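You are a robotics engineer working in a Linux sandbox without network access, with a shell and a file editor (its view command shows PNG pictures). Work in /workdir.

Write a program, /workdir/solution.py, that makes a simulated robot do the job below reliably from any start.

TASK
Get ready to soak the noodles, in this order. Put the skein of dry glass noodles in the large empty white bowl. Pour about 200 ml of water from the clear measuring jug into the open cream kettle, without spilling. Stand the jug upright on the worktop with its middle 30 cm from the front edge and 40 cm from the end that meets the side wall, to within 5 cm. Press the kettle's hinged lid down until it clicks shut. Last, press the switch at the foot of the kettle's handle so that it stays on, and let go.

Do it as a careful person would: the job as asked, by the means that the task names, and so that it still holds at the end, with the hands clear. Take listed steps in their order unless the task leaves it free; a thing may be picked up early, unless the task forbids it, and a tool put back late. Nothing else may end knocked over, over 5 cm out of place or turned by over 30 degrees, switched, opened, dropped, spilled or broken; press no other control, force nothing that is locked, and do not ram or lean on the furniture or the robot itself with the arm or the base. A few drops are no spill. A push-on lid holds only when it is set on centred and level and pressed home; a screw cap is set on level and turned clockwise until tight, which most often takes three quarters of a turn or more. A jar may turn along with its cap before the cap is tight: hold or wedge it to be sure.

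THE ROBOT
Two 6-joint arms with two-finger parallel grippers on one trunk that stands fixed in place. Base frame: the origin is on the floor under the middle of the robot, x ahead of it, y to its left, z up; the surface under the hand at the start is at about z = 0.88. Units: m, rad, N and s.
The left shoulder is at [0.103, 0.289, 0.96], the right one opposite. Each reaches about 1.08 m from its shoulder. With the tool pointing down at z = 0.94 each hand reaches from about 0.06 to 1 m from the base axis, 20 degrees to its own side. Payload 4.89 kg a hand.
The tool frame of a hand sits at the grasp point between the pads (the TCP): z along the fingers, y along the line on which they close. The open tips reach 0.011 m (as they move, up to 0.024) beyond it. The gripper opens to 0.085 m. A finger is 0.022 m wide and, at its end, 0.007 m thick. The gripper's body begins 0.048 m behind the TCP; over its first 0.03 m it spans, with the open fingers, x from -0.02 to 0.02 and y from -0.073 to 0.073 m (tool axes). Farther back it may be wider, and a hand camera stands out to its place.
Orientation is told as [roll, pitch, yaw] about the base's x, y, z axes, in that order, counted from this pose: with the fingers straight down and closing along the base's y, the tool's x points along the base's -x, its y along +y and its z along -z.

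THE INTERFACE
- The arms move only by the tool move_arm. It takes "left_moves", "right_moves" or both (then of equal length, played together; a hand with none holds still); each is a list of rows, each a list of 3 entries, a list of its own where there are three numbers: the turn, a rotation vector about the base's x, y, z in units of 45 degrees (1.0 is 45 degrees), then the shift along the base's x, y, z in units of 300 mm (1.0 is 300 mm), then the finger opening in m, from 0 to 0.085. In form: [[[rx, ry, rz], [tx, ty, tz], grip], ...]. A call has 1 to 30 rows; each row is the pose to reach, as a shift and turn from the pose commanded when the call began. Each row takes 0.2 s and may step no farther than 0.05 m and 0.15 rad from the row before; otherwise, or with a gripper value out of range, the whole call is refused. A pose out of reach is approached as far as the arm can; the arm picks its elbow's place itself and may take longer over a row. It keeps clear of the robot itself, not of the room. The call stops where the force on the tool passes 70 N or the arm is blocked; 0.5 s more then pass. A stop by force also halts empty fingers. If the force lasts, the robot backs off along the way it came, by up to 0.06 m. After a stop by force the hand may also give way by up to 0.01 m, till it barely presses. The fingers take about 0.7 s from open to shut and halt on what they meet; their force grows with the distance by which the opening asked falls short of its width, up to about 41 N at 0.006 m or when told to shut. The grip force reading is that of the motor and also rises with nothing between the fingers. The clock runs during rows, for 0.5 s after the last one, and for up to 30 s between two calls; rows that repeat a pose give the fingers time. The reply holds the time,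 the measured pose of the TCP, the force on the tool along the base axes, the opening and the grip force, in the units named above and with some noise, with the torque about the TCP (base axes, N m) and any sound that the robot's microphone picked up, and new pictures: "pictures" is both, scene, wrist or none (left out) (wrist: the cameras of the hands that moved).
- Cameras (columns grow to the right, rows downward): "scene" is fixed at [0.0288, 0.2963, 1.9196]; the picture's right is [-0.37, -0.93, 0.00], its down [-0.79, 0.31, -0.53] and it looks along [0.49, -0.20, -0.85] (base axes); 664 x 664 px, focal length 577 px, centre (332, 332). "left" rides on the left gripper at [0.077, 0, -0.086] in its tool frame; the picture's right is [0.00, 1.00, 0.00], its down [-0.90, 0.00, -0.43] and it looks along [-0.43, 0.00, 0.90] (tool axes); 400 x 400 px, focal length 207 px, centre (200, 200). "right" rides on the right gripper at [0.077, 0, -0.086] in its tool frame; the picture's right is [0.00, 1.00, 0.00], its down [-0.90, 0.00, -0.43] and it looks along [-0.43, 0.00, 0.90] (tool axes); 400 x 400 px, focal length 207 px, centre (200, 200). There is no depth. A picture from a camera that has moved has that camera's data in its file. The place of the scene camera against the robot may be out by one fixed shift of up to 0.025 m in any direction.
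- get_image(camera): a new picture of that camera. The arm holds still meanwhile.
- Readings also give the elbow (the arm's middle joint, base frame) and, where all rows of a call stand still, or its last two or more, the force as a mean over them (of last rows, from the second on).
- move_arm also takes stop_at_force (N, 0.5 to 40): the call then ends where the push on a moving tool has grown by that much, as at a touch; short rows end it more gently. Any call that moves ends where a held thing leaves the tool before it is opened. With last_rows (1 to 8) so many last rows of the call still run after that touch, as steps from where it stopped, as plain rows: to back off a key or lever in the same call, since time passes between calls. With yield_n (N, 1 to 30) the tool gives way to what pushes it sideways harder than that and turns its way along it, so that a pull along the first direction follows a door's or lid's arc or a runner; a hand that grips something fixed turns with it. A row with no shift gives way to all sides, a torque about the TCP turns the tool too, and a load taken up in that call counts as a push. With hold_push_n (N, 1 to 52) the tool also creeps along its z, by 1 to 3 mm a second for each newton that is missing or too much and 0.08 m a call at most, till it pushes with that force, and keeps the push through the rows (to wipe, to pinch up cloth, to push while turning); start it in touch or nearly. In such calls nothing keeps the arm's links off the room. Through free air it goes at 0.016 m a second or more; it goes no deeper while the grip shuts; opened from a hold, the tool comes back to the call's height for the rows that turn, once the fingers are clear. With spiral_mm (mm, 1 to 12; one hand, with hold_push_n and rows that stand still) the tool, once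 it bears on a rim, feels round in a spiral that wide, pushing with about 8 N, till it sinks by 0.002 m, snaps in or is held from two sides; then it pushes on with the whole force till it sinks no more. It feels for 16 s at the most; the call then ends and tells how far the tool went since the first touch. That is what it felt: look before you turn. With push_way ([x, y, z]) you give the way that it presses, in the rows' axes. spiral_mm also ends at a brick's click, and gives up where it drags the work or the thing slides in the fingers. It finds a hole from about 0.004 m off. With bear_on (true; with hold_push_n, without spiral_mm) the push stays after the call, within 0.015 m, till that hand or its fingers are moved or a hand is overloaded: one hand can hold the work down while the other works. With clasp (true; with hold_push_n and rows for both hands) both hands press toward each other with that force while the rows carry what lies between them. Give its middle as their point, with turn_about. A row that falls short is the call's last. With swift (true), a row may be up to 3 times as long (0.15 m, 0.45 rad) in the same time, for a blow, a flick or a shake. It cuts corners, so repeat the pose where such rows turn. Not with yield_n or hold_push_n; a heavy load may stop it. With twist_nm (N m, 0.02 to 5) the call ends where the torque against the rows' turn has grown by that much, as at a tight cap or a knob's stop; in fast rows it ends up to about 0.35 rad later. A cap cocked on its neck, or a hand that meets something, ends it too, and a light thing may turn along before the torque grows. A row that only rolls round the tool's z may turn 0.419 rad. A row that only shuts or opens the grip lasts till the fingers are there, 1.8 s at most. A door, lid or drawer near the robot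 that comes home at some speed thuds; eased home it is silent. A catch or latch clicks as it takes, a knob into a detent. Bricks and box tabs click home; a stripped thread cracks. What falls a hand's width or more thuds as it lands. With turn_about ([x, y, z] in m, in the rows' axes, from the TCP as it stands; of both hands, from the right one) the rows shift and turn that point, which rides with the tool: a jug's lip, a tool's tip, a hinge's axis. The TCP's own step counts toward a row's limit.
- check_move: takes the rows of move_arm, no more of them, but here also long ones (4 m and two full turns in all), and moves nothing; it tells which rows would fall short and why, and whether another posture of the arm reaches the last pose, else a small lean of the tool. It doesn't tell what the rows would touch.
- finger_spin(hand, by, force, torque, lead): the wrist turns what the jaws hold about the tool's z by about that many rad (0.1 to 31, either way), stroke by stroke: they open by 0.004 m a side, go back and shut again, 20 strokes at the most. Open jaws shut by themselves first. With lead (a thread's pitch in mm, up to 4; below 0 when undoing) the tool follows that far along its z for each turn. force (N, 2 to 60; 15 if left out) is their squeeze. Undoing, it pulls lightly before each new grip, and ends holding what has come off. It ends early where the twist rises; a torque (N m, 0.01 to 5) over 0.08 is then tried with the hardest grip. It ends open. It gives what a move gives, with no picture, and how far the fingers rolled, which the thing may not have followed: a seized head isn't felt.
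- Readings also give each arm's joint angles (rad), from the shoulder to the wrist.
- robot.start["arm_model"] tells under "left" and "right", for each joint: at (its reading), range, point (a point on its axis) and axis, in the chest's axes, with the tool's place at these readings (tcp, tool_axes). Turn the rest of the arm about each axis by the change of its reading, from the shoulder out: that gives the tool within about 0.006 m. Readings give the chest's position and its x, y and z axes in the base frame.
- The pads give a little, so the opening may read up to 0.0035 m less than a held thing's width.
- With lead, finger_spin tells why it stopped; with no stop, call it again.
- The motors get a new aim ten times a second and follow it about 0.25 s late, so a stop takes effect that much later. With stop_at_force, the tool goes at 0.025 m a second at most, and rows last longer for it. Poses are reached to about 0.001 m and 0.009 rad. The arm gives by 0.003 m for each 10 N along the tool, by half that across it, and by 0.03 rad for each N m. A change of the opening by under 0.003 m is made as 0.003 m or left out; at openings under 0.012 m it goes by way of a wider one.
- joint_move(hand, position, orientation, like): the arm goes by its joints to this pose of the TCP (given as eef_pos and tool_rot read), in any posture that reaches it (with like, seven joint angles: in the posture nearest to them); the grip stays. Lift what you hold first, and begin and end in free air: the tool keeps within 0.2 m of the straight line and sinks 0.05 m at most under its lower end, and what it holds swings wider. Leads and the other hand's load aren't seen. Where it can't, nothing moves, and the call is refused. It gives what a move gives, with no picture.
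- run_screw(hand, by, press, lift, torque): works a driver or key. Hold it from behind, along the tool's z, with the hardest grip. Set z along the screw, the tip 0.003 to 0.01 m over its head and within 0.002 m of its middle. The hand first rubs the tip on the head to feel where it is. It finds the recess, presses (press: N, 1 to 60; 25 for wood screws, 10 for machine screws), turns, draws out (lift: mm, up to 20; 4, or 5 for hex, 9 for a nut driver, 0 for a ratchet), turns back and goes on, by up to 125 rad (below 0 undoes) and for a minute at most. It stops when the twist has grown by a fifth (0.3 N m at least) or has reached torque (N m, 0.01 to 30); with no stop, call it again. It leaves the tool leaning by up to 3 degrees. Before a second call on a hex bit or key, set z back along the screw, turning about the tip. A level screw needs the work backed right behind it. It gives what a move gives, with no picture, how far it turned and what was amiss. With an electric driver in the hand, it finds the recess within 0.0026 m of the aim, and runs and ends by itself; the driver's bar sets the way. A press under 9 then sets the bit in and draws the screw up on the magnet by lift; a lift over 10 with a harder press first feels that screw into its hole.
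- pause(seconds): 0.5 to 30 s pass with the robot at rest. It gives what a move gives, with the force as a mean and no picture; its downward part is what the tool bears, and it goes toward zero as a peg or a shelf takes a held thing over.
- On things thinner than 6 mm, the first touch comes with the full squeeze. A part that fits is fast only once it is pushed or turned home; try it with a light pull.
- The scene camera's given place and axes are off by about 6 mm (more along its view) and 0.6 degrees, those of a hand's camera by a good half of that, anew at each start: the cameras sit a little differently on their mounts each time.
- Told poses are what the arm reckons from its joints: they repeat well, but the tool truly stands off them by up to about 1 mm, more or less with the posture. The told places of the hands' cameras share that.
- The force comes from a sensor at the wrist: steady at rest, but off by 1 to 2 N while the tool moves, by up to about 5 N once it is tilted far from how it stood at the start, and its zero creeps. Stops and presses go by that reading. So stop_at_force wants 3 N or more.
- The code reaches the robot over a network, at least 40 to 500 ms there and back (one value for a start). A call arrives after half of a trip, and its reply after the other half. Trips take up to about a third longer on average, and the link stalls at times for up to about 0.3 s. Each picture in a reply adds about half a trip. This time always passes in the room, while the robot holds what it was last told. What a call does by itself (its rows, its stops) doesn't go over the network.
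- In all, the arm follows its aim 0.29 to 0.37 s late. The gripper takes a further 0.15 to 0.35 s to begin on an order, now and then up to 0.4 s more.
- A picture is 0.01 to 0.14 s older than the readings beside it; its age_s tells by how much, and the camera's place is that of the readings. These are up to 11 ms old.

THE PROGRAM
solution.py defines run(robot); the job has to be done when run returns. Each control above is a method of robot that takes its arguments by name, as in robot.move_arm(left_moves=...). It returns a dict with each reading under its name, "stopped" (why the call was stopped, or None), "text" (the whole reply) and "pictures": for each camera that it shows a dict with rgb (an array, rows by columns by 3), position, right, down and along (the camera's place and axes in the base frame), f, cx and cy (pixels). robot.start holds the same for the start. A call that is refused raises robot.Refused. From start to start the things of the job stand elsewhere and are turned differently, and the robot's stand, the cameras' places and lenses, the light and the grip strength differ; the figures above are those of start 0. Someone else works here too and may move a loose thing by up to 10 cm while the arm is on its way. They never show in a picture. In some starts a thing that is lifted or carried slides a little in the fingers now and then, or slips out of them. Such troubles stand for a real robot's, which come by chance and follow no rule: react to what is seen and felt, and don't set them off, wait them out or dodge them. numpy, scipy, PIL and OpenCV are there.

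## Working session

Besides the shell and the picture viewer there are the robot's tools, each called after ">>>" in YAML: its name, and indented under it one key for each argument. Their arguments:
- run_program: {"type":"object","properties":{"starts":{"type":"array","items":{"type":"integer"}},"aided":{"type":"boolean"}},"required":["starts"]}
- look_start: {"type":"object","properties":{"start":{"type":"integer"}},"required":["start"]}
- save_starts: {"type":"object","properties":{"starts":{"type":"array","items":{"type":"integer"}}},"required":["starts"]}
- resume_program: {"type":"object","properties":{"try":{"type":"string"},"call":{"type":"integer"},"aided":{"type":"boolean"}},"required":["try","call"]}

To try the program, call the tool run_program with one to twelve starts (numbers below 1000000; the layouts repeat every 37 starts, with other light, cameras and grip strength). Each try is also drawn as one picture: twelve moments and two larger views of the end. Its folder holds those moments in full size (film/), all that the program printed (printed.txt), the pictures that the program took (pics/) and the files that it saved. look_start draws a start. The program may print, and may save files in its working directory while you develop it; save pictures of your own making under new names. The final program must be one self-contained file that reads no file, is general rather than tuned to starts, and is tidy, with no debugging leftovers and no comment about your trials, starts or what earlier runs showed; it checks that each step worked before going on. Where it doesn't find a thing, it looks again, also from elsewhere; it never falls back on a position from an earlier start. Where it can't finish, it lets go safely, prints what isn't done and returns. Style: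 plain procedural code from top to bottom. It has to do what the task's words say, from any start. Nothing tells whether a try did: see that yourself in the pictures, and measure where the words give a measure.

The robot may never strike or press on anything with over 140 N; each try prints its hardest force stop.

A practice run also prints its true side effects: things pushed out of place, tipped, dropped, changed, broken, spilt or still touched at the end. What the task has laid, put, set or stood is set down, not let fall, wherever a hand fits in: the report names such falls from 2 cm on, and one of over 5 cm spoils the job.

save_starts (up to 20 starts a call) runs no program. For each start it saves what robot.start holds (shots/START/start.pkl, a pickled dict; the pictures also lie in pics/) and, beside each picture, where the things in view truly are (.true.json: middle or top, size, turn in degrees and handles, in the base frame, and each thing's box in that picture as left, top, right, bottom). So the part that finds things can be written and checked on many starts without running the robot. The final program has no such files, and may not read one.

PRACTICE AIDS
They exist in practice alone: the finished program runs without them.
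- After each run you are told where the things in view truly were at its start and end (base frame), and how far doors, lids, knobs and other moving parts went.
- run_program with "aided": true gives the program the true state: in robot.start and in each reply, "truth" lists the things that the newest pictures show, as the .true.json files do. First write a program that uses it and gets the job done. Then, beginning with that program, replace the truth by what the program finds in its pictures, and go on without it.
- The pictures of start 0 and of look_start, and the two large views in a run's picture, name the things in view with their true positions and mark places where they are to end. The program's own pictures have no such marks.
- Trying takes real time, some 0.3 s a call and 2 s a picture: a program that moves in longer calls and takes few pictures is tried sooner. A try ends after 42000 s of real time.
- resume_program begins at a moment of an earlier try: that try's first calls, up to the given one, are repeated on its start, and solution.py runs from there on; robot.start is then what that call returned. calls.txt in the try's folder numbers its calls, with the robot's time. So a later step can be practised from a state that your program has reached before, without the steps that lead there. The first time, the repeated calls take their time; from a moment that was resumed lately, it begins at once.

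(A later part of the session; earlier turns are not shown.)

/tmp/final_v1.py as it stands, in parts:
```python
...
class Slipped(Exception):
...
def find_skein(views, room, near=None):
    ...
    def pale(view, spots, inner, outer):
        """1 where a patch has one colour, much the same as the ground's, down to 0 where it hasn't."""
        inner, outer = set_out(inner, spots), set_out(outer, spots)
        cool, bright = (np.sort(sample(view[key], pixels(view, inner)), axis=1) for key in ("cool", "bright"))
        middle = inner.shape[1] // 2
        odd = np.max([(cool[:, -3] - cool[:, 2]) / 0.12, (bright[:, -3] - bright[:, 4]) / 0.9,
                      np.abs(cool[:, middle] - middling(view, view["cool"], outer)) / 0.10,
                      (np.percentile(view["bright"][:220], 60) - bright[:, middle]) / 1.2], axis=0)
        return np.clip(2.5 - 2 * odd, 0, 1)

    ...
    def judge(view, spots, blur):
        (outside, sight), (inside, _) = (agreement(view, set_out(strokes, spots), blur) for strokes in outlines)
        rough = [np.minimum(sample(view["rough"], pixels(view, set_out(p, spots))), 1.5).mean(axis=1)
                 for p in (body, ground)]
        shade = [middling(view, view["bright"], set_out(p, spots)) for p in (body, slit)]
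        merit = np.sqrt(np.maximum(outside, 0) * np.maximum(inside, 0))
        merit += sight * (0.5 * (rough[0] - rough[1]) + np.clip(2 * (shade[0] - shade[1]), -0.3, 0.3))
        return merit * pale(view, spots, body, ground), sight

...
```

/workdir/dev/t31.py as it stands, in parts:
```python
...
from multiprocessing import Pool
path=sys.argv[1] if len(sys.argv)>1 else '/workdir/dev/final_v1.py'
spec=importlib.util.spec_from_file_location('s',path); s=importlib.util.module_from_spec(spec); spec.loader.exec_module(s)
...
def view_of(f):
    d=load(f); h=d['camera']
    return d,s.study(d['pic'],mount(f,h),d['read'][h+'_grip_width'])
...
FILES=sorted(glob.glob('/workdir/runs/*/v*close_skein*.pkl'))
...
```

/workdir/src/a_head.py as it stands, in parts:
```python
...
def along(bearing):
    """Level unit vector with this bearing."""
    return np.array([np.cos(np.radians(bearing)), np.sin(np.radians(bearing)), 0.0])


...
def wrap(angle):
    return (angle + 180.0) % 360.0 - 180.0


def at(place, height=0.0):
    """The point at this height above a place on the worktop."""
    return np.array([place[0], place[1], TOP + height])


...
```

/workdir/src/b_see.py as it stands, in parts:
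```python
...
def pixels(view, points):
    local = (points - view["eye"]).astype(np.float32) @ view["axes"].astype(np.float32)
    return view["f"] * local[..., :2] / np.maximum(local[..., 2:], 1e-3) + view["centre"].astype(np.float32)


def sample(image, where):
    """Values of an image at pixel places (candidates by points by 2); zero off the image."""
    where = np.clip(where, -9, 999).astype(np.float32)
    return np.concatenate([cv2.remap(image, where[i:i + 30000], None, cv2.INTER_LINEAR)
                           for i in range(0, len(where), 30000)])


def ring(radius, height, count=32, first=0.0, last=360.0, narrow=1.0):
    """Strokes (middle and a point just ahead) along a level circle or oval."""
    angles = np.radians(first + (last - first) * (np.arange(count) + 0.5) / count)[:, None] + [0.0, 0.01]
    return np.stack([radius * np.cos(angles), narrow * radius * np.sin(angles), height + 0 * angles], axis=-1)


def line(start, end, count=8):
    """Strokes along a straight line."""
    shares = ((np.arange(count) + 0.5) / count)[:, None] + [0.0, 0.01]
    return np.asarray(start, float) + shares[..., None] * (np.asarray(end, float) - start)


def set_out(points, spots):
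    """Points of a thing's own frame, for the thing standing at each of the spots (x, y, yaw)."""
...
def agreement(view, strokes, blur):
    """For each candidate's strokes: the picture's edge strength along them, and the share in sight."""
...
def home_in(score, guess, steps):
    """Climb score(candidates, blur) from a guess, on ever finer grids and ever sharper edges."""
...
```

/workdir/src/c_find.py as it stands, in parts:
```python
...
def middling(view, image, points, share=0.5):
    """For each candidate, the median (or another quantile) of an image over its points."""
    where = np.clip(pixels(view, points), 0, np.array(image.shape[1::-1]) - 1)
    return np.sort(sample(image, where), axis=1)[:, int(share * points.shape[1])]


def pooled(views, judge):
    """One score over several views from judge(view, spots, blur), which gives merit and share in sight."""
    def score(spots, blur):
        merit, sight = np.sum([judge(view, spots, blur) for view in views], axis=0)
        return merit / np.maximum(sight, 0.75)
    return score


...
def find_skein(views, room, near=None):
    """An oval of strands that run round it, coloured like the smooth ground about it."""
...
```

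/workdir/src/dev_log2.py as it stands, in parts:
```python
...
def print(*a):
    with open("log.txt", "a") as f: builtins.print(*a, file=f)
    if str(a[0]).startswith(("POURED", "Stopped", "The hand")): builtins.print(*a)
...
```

```bash
cd /workdir; cat > dev/t34.py <<'E'
import sys; sys.argv=sys.argv[:1]; sys.path.insert(0,'/workdir/dev')
from t31 import *
S=np.concatenate([s.ring(r,0.022,40,narrow=1-0.0212/r) for r in np.linspace(0.029,0.0485,6)])
body = np.concatenate([s.ring(r, 0.024, 16, narrow=n)[:, 0] for r, n in ((0.037, 0.44), (0.044, 0.52))])
ground = s.ring(0.066, 0.015, 24, narrow=0.68)[:, 0]
edge_in=s.ring(0.046,0.017,40,narrow=0.53)[:,0]; edge_out=s.ring(0.057,0.017,40,narrow=0.62)[:,0]
def two(f):
    d,v=view_of(f); t=d['truth'].get('skein of dry glass noodles')
    if not t: return None
    rng=np.random.default_rng(1); a=s.along(t['yaw'])[:2]; out={}
    def dense(view,spots,blur): return s.agreement(view,s.set_out(S,spots),max(blur,1.2))
    def mk(w,pi,po,bl):
        def j(view,spots,blur):
            fit,sight=s.agreement(view,s.set_out(S,spots),max(blur,bl))
            r=[s.sample(view['rough'],s.pixels(view,s.set_out(p,spots))).mean(axis=1) for p in (pi,po)]
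            return fit+w*sight*(r[0]-r[1]),sight
        return j
    V={'dense':dense,'dense.3':mk(0,body,ground,0.3),'r.05':mk(0.05,edge_in,edge_out,1.2),'r.1':mk(0.1,edge_in,edge_out,1.2),'r.2':mk(0.2,edge_in,edge_out,1.2),'bg.1':mk(0.1,body,ground,1.2)}
    G=[]
    for i in range(3):
        room={'corner':{'place':np.array([0.2,0.65])+rng.uniform(0,0.006,2)}}
        r=s.find_skein([v],room,np.array(t['centre'][:2]))
        if r: G.append(np.append(r['place'],r['yaw']))
    G.append(np.array([t['centre'][0],t['centre'][1],t['yaw']])+rng.choice([-1,1],3)*[0.006,0.006,16])
    for k,j in [('none',None)]+list(V.items()):
        o=[]
        for g in G:
            r=g if j is None else s.home_in(s.pooled([v],j),g,(0.004,0.004,7))[0]
            e=(r[:2]-t['centre'][:2])*1000
            o.append((e@a,e@[-a[1],a[0]],s.wrap(2*(r[2]-t['yaw']))/2))
        out[k]=np.array(o)
    return f,out
if __name__=='__main__':
    F=FILES+sorted(glob.glob('/workdir/runs/01[4-7]*/v*search_skein.pkl'))
    R=[r for r in Pool(2).map(two,F) if r]
    for k in R[0][1]:
        for tag in('190','095','kein'):
            A=np.concatenate([o[k][:-1] for f,o in R if tag in f[-8:]]); B=np.concatenate([o[k][-1:] for f,o in R if tag in f[-8:]])
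            print('%8s'%k,tag,len(A),'rms',np.sqrt((A**2).mean(0)).round(2),'max',np.abs(A).max(0).round(1),'| from far off: max',np.abs(B).max(0).round(1))
E
time python dev/t34.py
```

```text
    none 190 186 rms [2.54 1.23 2.56] max [10.7  2.8 17.4] | from far off: max [ 8.5  8.5 16. ]
    none 095 147 rms [2.85 1.11 2.65] max [10.   4.9 15. ] | from far off: max [ 8.5  8.5 16. ]
    none kein 24 rms [4.12 2.51 5.39] max [ 9.4  4.8 16.4] | from far off: max [ 8.5  8.4 16. ]
   dense 190 186 rms [1.76 1.93 3.4 ] max [ 7.5  8.6 16.6] | from far off: max [ 7.3 10.9 12. ]
   dense 095 147 rms [1.53 0.73 0.98] max [6.1 1.7 2.8] | from far off: max [1.9 1.6 2.8]
   dense kein 24 rms [2.93 4.43 2.33] max [ 5.8 12.1  5.5] | from far off: max [3.9 3.1 4.5]
 dense.3 190 186 rms [1.87 1.88 3.26] max [ 8.8  7.5 14.1] | from far off: max [ 6.5 10.9 10.8]
 dense.3 095 147 rms [1.57 0.75 1.68] max [5.8 2.1 3.6] | from far off: max [4.2 1.6 3.4]
 dense.3 kein 24 rms [2.99 4.47 3.18] max [ 5.8 12.3  7.9] | from far off: max [4.9 3.1 4.2]
    r.05 190 186 rms [2.17 2.34 3.31] max [ 7.4 11.4 12. ] | from far off: max [ 7.4  8.6 12. ]
    r.05 095 147 rms [1.7  0.74 1.06] max [6.1 1.7 3.2] | from far off: max [6.1 1.6 2.8]
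    r.05 kein 24 rms [4.79 5.44 6.6 ] max [10.  10.9 13.9] | from far off: max [ 5.9  7.5 10.8]
     r.1 190 186 rms [2.54 2.44 4.04] max [ 9.  11.4 12.2] | from far off: max [ 7.4  8.6 11.7]
     r.1 095 147 rms [1.78 0.74 1.1 ] max [6.1 1.7 3.5] | from far off: max [6.2 1.7 7.2]
     r.1 kein 24 rms [4.8  5.61 7.13] max [10.  10.9 16.1] | from far off: max [ 5.9  7.4 10.9]
     r.2 190 186 rms [2.85 2.38 4.26] max [ 9.1  9.1 12.2] | from far off: max [ 9.1  9.  12. ]
     r.2 095 147 rms [2.47 0.83 2.2 ] max [8.5 3.5 8. ] | from far off: max [6.4 3.8 7.7]
     r.2 kein 24 rms [4.89 5.82 7.37] max [10.3 11.  16.3] | from far off: max [ 8.5 10.1 14.5]
    bg.1 190 186 rms [2.28 2.   3.73] max [ 6.9  7.6 15.2] | from far off: max [ 6.7  7.5 12.2]
    bg.1 095 147 rms [1.68 0.77 1.04] max [6.1 1.8 2.9] | from far off: max [5.9 1.9 2.8]
    bg.1 kein 24 rms [5.28 4.15 3.76] max [8.9 9.1 9.3] | from far off: max [8.9 4.9 9. ]
real	1m23.884s
user	2m39.135s
sys	0m1.008s
```

```bash
cd /workdir; cat > dev/t35.py <<'E'
import sys; sys.argv=sys.argv[:1]; sys.path.insert(0,'/workdir/dev')
from t31 import *
import re,types
src=open('/workdir/dev/final_v1.py').read()
def variant(a=None,b=None):
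    m=types.ModuleType('m'); t=src if a is None else src.replace(a,b); assert a is None or t!=src; exec(t,m.__dict__); return m
VS={'now':variant(),'range1.3':variant('bright[:, 4]) / 0.9','bright[:, 4]) / 1.3'),'nopale':variant('merit * pale(view, spots, body, ground)','merit')}
def two(f):
    d,v=view_of(f); t=d['truth'].get('skein of dry glass noodles')
    if not t: return None
    c=np.array(t['centre'][:2]); out={}
    for k,m in VS.items():
        got=[]; m.best_of=lambda fits,least:got.append(fits)
        room={'corner':{'place':np.array([0.2,0.65])}}
        m.find_skein([v],room,c)
        ws=m.worktop_spots
        m.worktop_spots=lambda *a:(lambda sp:sp[np.linalg.norm(sp[:,:2]-c,axis=1)>0.085])(ws(*a))
        m.find_skein([v],room,c); m.worktop_spots=ws
        out[k]=(max([x[1] for x in got[0] if np.linalg.norm(x[0][:2]-c)<0.012]+[0]),max([x[1] for x in got[1] if np.linalg.norm(x[0][:2]-c)>0.06]+[0]))
    return f,out
if __name__=='__main__':
    R=[r for r in Pool(2).map(two,FILES) if r]
    for k in VS:
        for tag in('190','095'):
            A=np.array([o[k] for f,o in R if tag in f[-8:]])
            print(k,tag,len(A),'true lowest',np.sort(A[:,0])[:6].round(2),'false highest',np.sort(A[:,1])[-6:].round(2))
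E
time python dev/t35.py
```

```text
now 190 62 true lowest [0.   1.16 1.3  1.32 1.34 1.35] false highest [1.09 1.09 1.14 1.15 1.17 1.2 ]
now 095 49 true lowest [1.11 1.17 1.26 1.33 1.34 1.34] false highest [1.02 1.03 1.05 1.06 1.07 1.09]
range1.3 190 62 true lowest [0.   1.16 1.3  1.32 1.34 1.35] false highest [1.14 1.15 1.17 1.19 1.2  1.21]
range1.3 095 49 true lowest [1.11 1.17 1.26 1.33 1.34 1.34] false highest [1.02 1.03 1.05 1.06 1.07 1.09]
nopale 190 62 true lowest [0.   1.16 1.3  1.32 1.34 1.35] false highest [1.25 1.25 1.25 1.27 1.37 1.4 ]
nopale 095 49 true lowest [1.11 1.17 1.26 1.33 1.34 1.34] false highest [1.13 1.16 1.19 1.19 1.19 1.23]
real	1m31.341s
user	2m53.483s
sys	0m0.827s
```

```bash
cd /workdir; cat > dev/t36.py <<'E'
import sys; sys.argv=sys.argv[:1]; sys.path.insert(0,'/workdir/dev')
from t31 import *
S=np.concatenate([s.ring(r,0.022,40,narrow=1-0.0212/r) for r in np.linspace(0.029,0.0485,6)])
body = np.concatenate([s.ring(r, 0.024, 16, narrow=n)[:, 0] for r, n in ((0.037, 0.44), (0.044, 0.52))])
ground = s.ring(0.066, 0.015, 24, narrow=0.68)[:, 0]
slit = s.line((-0.022, 0, 0.02), (0.022, 0, 0.02), 10)[:, 0]
outl = s.ring(0.0485, 0.017, 40, narrow=0.55), s.ring(0.029, 0.022, 24, narrow=0.28)
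def feats(v,sp):
    sp=sp[None]; o=[s.agreement(v,s.set_out(x,sp),0.3)[0][0] for x in outl]
    r=[s.sample(v['rough'],s.pixels(v,s.set_out(p,sp)))[0] for p in(body,ground)]
    sh=[s.middling(v,v['bright'],s.set_out(p,sp))[0] for p in(body,slit)]
    return np.array([*o,np.minimum(r[0],1.5).mean()-np.minimum(r[1],1.5).mean(),r[0].mean()-r[1].mean(),np.sort(r[0])[4],sh[0]-sh[1],s.agreement(v,s.set_out(S,sp),1.2)[0][0]])
def two(f):
    d,v=view_of(f); t=d['truth'].get('skein of dry glass noodles')
    if not t: return None
    c=np.array(t['centre'][:2]); got=[]; s.best_of=lambda fits,least:got.append(fits)
    room={'corner':{'place':np.array([0.2,0.65])}}
    s.find_skein([v],room,c); ws=s.worktop_spots
    s.worktop_spots=lambda *a:(lambda sp:sp[np.linalg.norm(sp[:,:2]-c,axis=1)>0.085])(ws(*a))
    s.find_skein([v],room,c); s.worktop_spots=ws
    T=[x for x in got[0] if np.linalg.norm(x[0][:2]-c)<0.015]; F=[x for x in got[0]+got[1] if np.linalg.norm(x[0][:2]-c)>0.03]
    T=max(T,key=lambda x:x[1]); F=max(F,key=lambda x:x[1])
    return f,T[1],feats(v,T[0]),F[1],feats(v,F[0]),np.linalg.norm(F[0][:2]-c),s.pixels(v,s.at(F[0],0.02)[None,None])[0,0]
if __name__=='__main__':
    R=[r for r in Pool(2).map(two,FILES) if r]; np.set_printoptions(suppress=True,linewidth=200)
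    print('outer inner rough1.5 rough lowrough shade dense')
    for r in sorted(R,key=lambda r:r[1])[:8]: print('T',r[0][14:],round(r[1],2),r[2].round(2),'false',round(r[3],2))
    ims=[]
    for r in sorted(R,key=lambda r:-r[3])[:12]:
        print('F',r[0][14:],round(r[3],2),r[4].round(2),'true',round(r[1],2),'dist',round(r[5],3))
        im=cv2.imread(r[0][:-4]+'.png'); cv2.circle(im,tuple(int(x) for x in r[6]),6,(0,0,255),2); ims.append(im)
    cv2.imwrite('/tmp/c.png',np.vstack([np.hstack(ims[i:i+4]) for i in(0,4,8)]))
E
time python dev/t36.py
```

```text
outer inner rough1.5 rough lowrough shade dense
T 036_start121/v05_close_skein095.pkl 1.11 [0.5  0.43 0.69 2.   2.91 0.15 0.36] false 1.05
T 012_start6/v08_close_skein075.pkl 1.13 [0.42 0.41 0.83 1.2  1.24 0.15 0.32] false 0.95
T 036_start121/v04_close_skein190.pkl 1.16 [0.48 0.52 0.71 1.85 2.26 0.15 0.36] false 0.92
T 021_start74001/v05_close_skein095.pkl 1.17 [0.58 0.72 0.47 1.68 3.   0.14 0.5 ] false 0.96
T 012_start6/v05_close_skein075.pkl 1.18 [0.31 0.56 0.93 1.41 1.1  0.15 0.32] false 0.96
T 017_start134/v07_close_skein190.pkl 1.21 [0.7  0.49 0.64 1.7  1.63 0.15 0.35] false 0.93
T 015_start108/v05_close_skein095.pkl 1.26 [0.81 0.64 0.51 1.84 3.   0.14 0.4 ] false 0.96
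T 017_start138/v08_close_skein190.pkl 1.3 [0.65 0.7  0.71 1.88 1.88 0.13 0.39] false 0.73
F 017_start134/v13_close_skein190.pkl 1.2 [0.55 0.7  0.56 0.75 1.46 0.16 0.18] true 1.36 dist 0.128
F 014_start0/v04_close_skein190.pkl 1.17 [0.63 0.77 0.68 1.12 0.69 0.07 0.17] true 1.86 dist 0.136
F 017_start134/v06_close_skein190.pkl 1.15 [0.46 0.64 0.62 0.82 1.61 0.21 0.19] true 1.45 dist 0.107
F 014_start35/v05_close_skein190.pkl 1.14 [0.3  0.66 0.62 1.3  0.56 0.15 0.29] true 1.91 dist 0.146
F 036_start0/v04_close_skein190.pkl 1.09 [0.57 0.59 0.73 1.16 0.46 0.07 0.17] true 1.72 dist 0.135
F 017_start126/v10_close_skein095.pkl 1.09 [0.5  0.42 0.67 1.55 1.26 0.15 0.21] true 1.43 dist 0.138
F 016_start130/v04_close_skein190.pkl 1.09 [0.15 0.82 0.72 1.28 0.55 0.19 0.27] true 1.63 dist 0.134
F 012_start35/v05_close_skein190.pkl 1.08 [0.28 0.58 0.57 1.22 0.26 0.18 0.27] true 1.85 dist 0.145
F 017_start134/v04_close_skein190.pkl 1.08 [0.56 0.42 0.59 0.89 1.57 0.15 0.17] true 1.34 dist 0.126
F 016_start121/v05_close_skein095.pkl 1.07 [0.33 0.78 0.52 0.91 0.39 0.24 0.15] true 1.43 dist 0.102
F 017_start126/v14_close_skein095.pkl 1.06 [0.51 0.39 0.64 1.5  1.65 0.15 0.21] true 1.56 dist 0.138
F 012_start0/v04_close_skein190.pkl 1.05 [0.57 0.54 0.72 1.15 0.66 0.07 0.18] true 1.77 dist 0.136
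real	0m33.529s
user	1m3.549s
sys	0m0.883s
```

View /tmp/c.png

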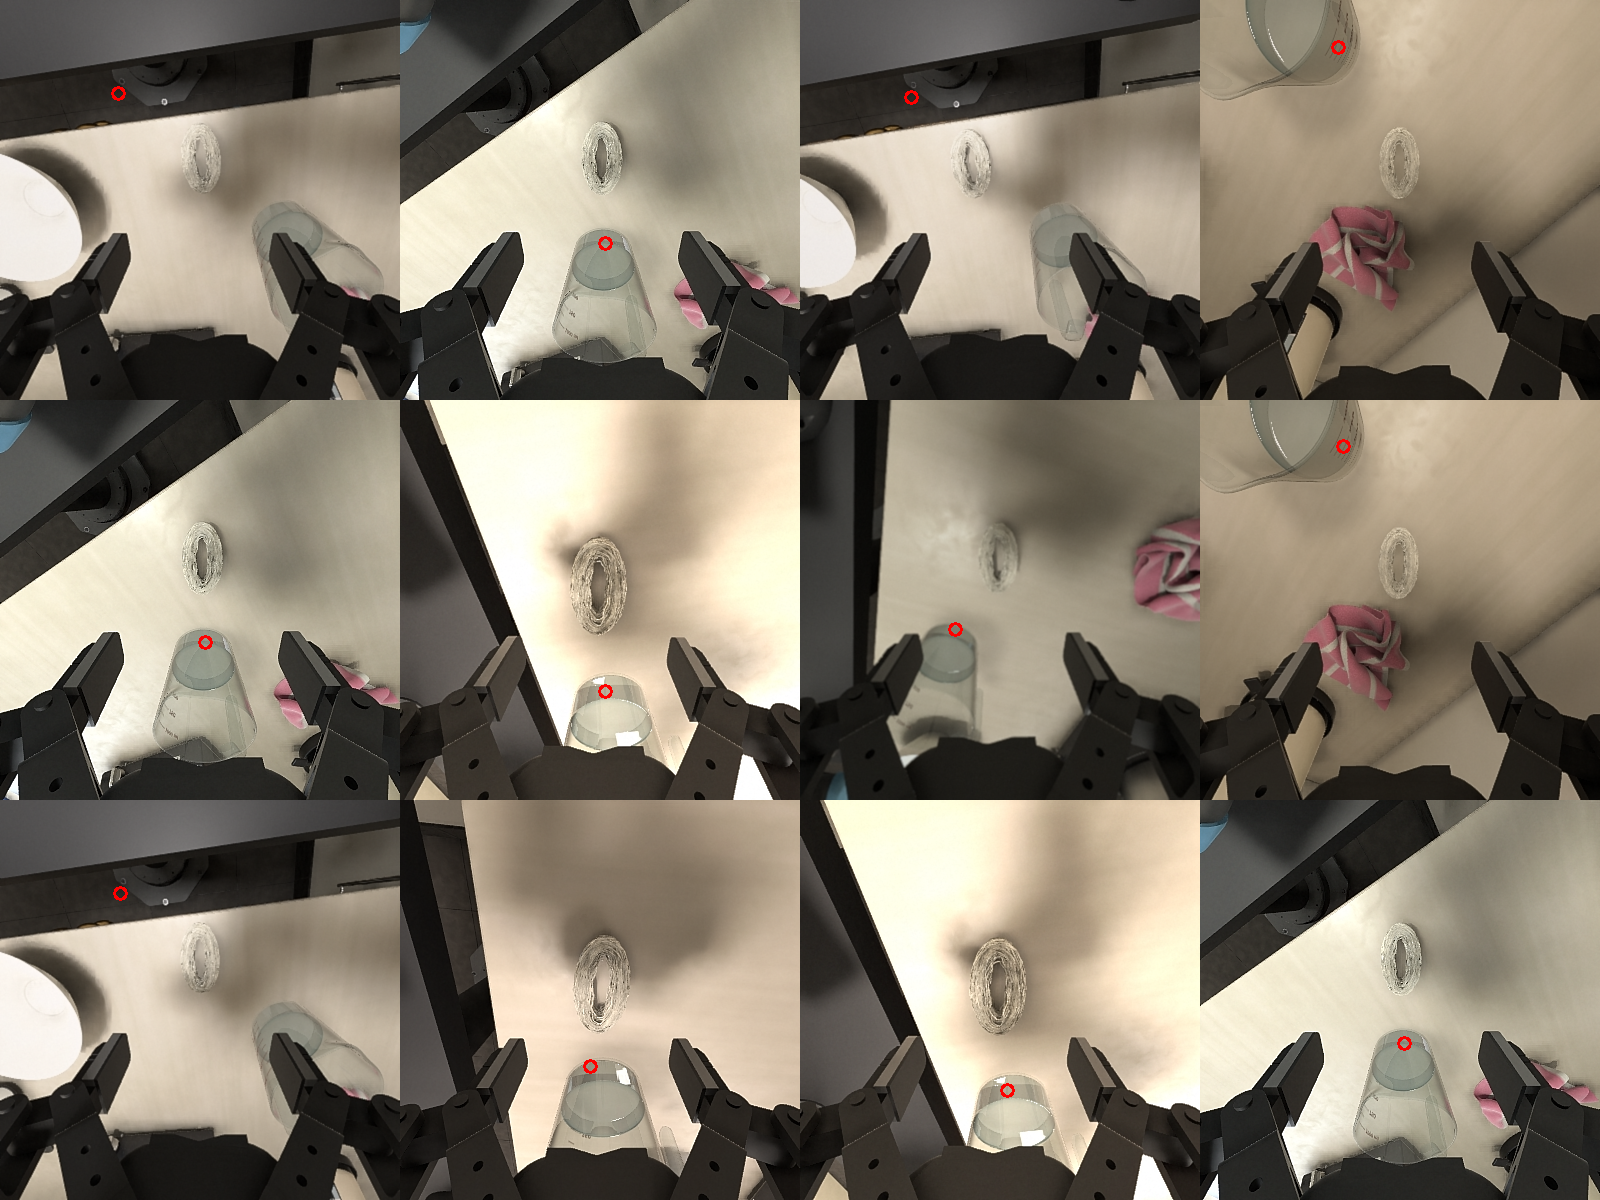

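```bash
cd /workdir && ls && ls dev src && wc -l src/* && cat dev/build.py
```

```text
dev
pics
runs
shots
solution.py
src
start0
dev:
build.py
e1.py
e2.py
e3.py
e4.py
e5.py
final_v1.py
kin.py
lib.py
lib0.py
m0.png
m1.png
m2.png
m3.png
mo.pkl
mock.py
mont.py
mounts.pkl
rect.py
search.py
show.py
skein.sh
sum.sh
t1.py
t10.py
t11.py
t12.py
t13.py
t14.py
t15.py
t16.py
t17.py
t18.py
t19.py
t2.py
t20.py
t21.py
t22.py
t23.py
t3.py
t30.py
t31.py
t32.py
t33.py
t34.py
t35.py
t36.py
t4.py
t5.py
t6.py
t7.py
t8.py
t9.py
tab.py
v.png
v1.png

src:
a_head.py
b_see.py
b_truth.py
c_find.py
c_job0.py
d_job.py
dev_inject.py
dev_log.py
dev_log2.py
  209 src/a_head.py
  101 src/b_see.py
   24 src/b_truth.py
  297 src/c_find.py
  348 src/c_job0.py
  591 src/d_job.py
   35 src/dev_inject.py
   17 src/dev_log.py
   41 src/dev_log2.py
 1663 total
import sys,re
mode=sys.argv[1]
rd=lambda n:open('/workdir/src/'+n+'.py').read()
if mode in('dev','inject'):
    s=rd('a_head')+rd('dev_log2')+rd('b_see')+rd('c_find')+rd('d_job')
    if mode=='inject': s+=rd('dev_inject')
    if len(sys.argv)>2: s=s.replace('STEPS = 9','STEPS = '+sys.argv[2])
else:
    s=rd('a_head')+rd('b_see')+rd('c_find')+rd('d_job')
    s=''.join(l for l in s.splitlines(True) if not l.rstrip().endswith('# DEV'))
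open('/workdir/solution.py','w').write(s)
compile(s,'solution.py','exec')
print(len(s.splitlines()),'lines')
```

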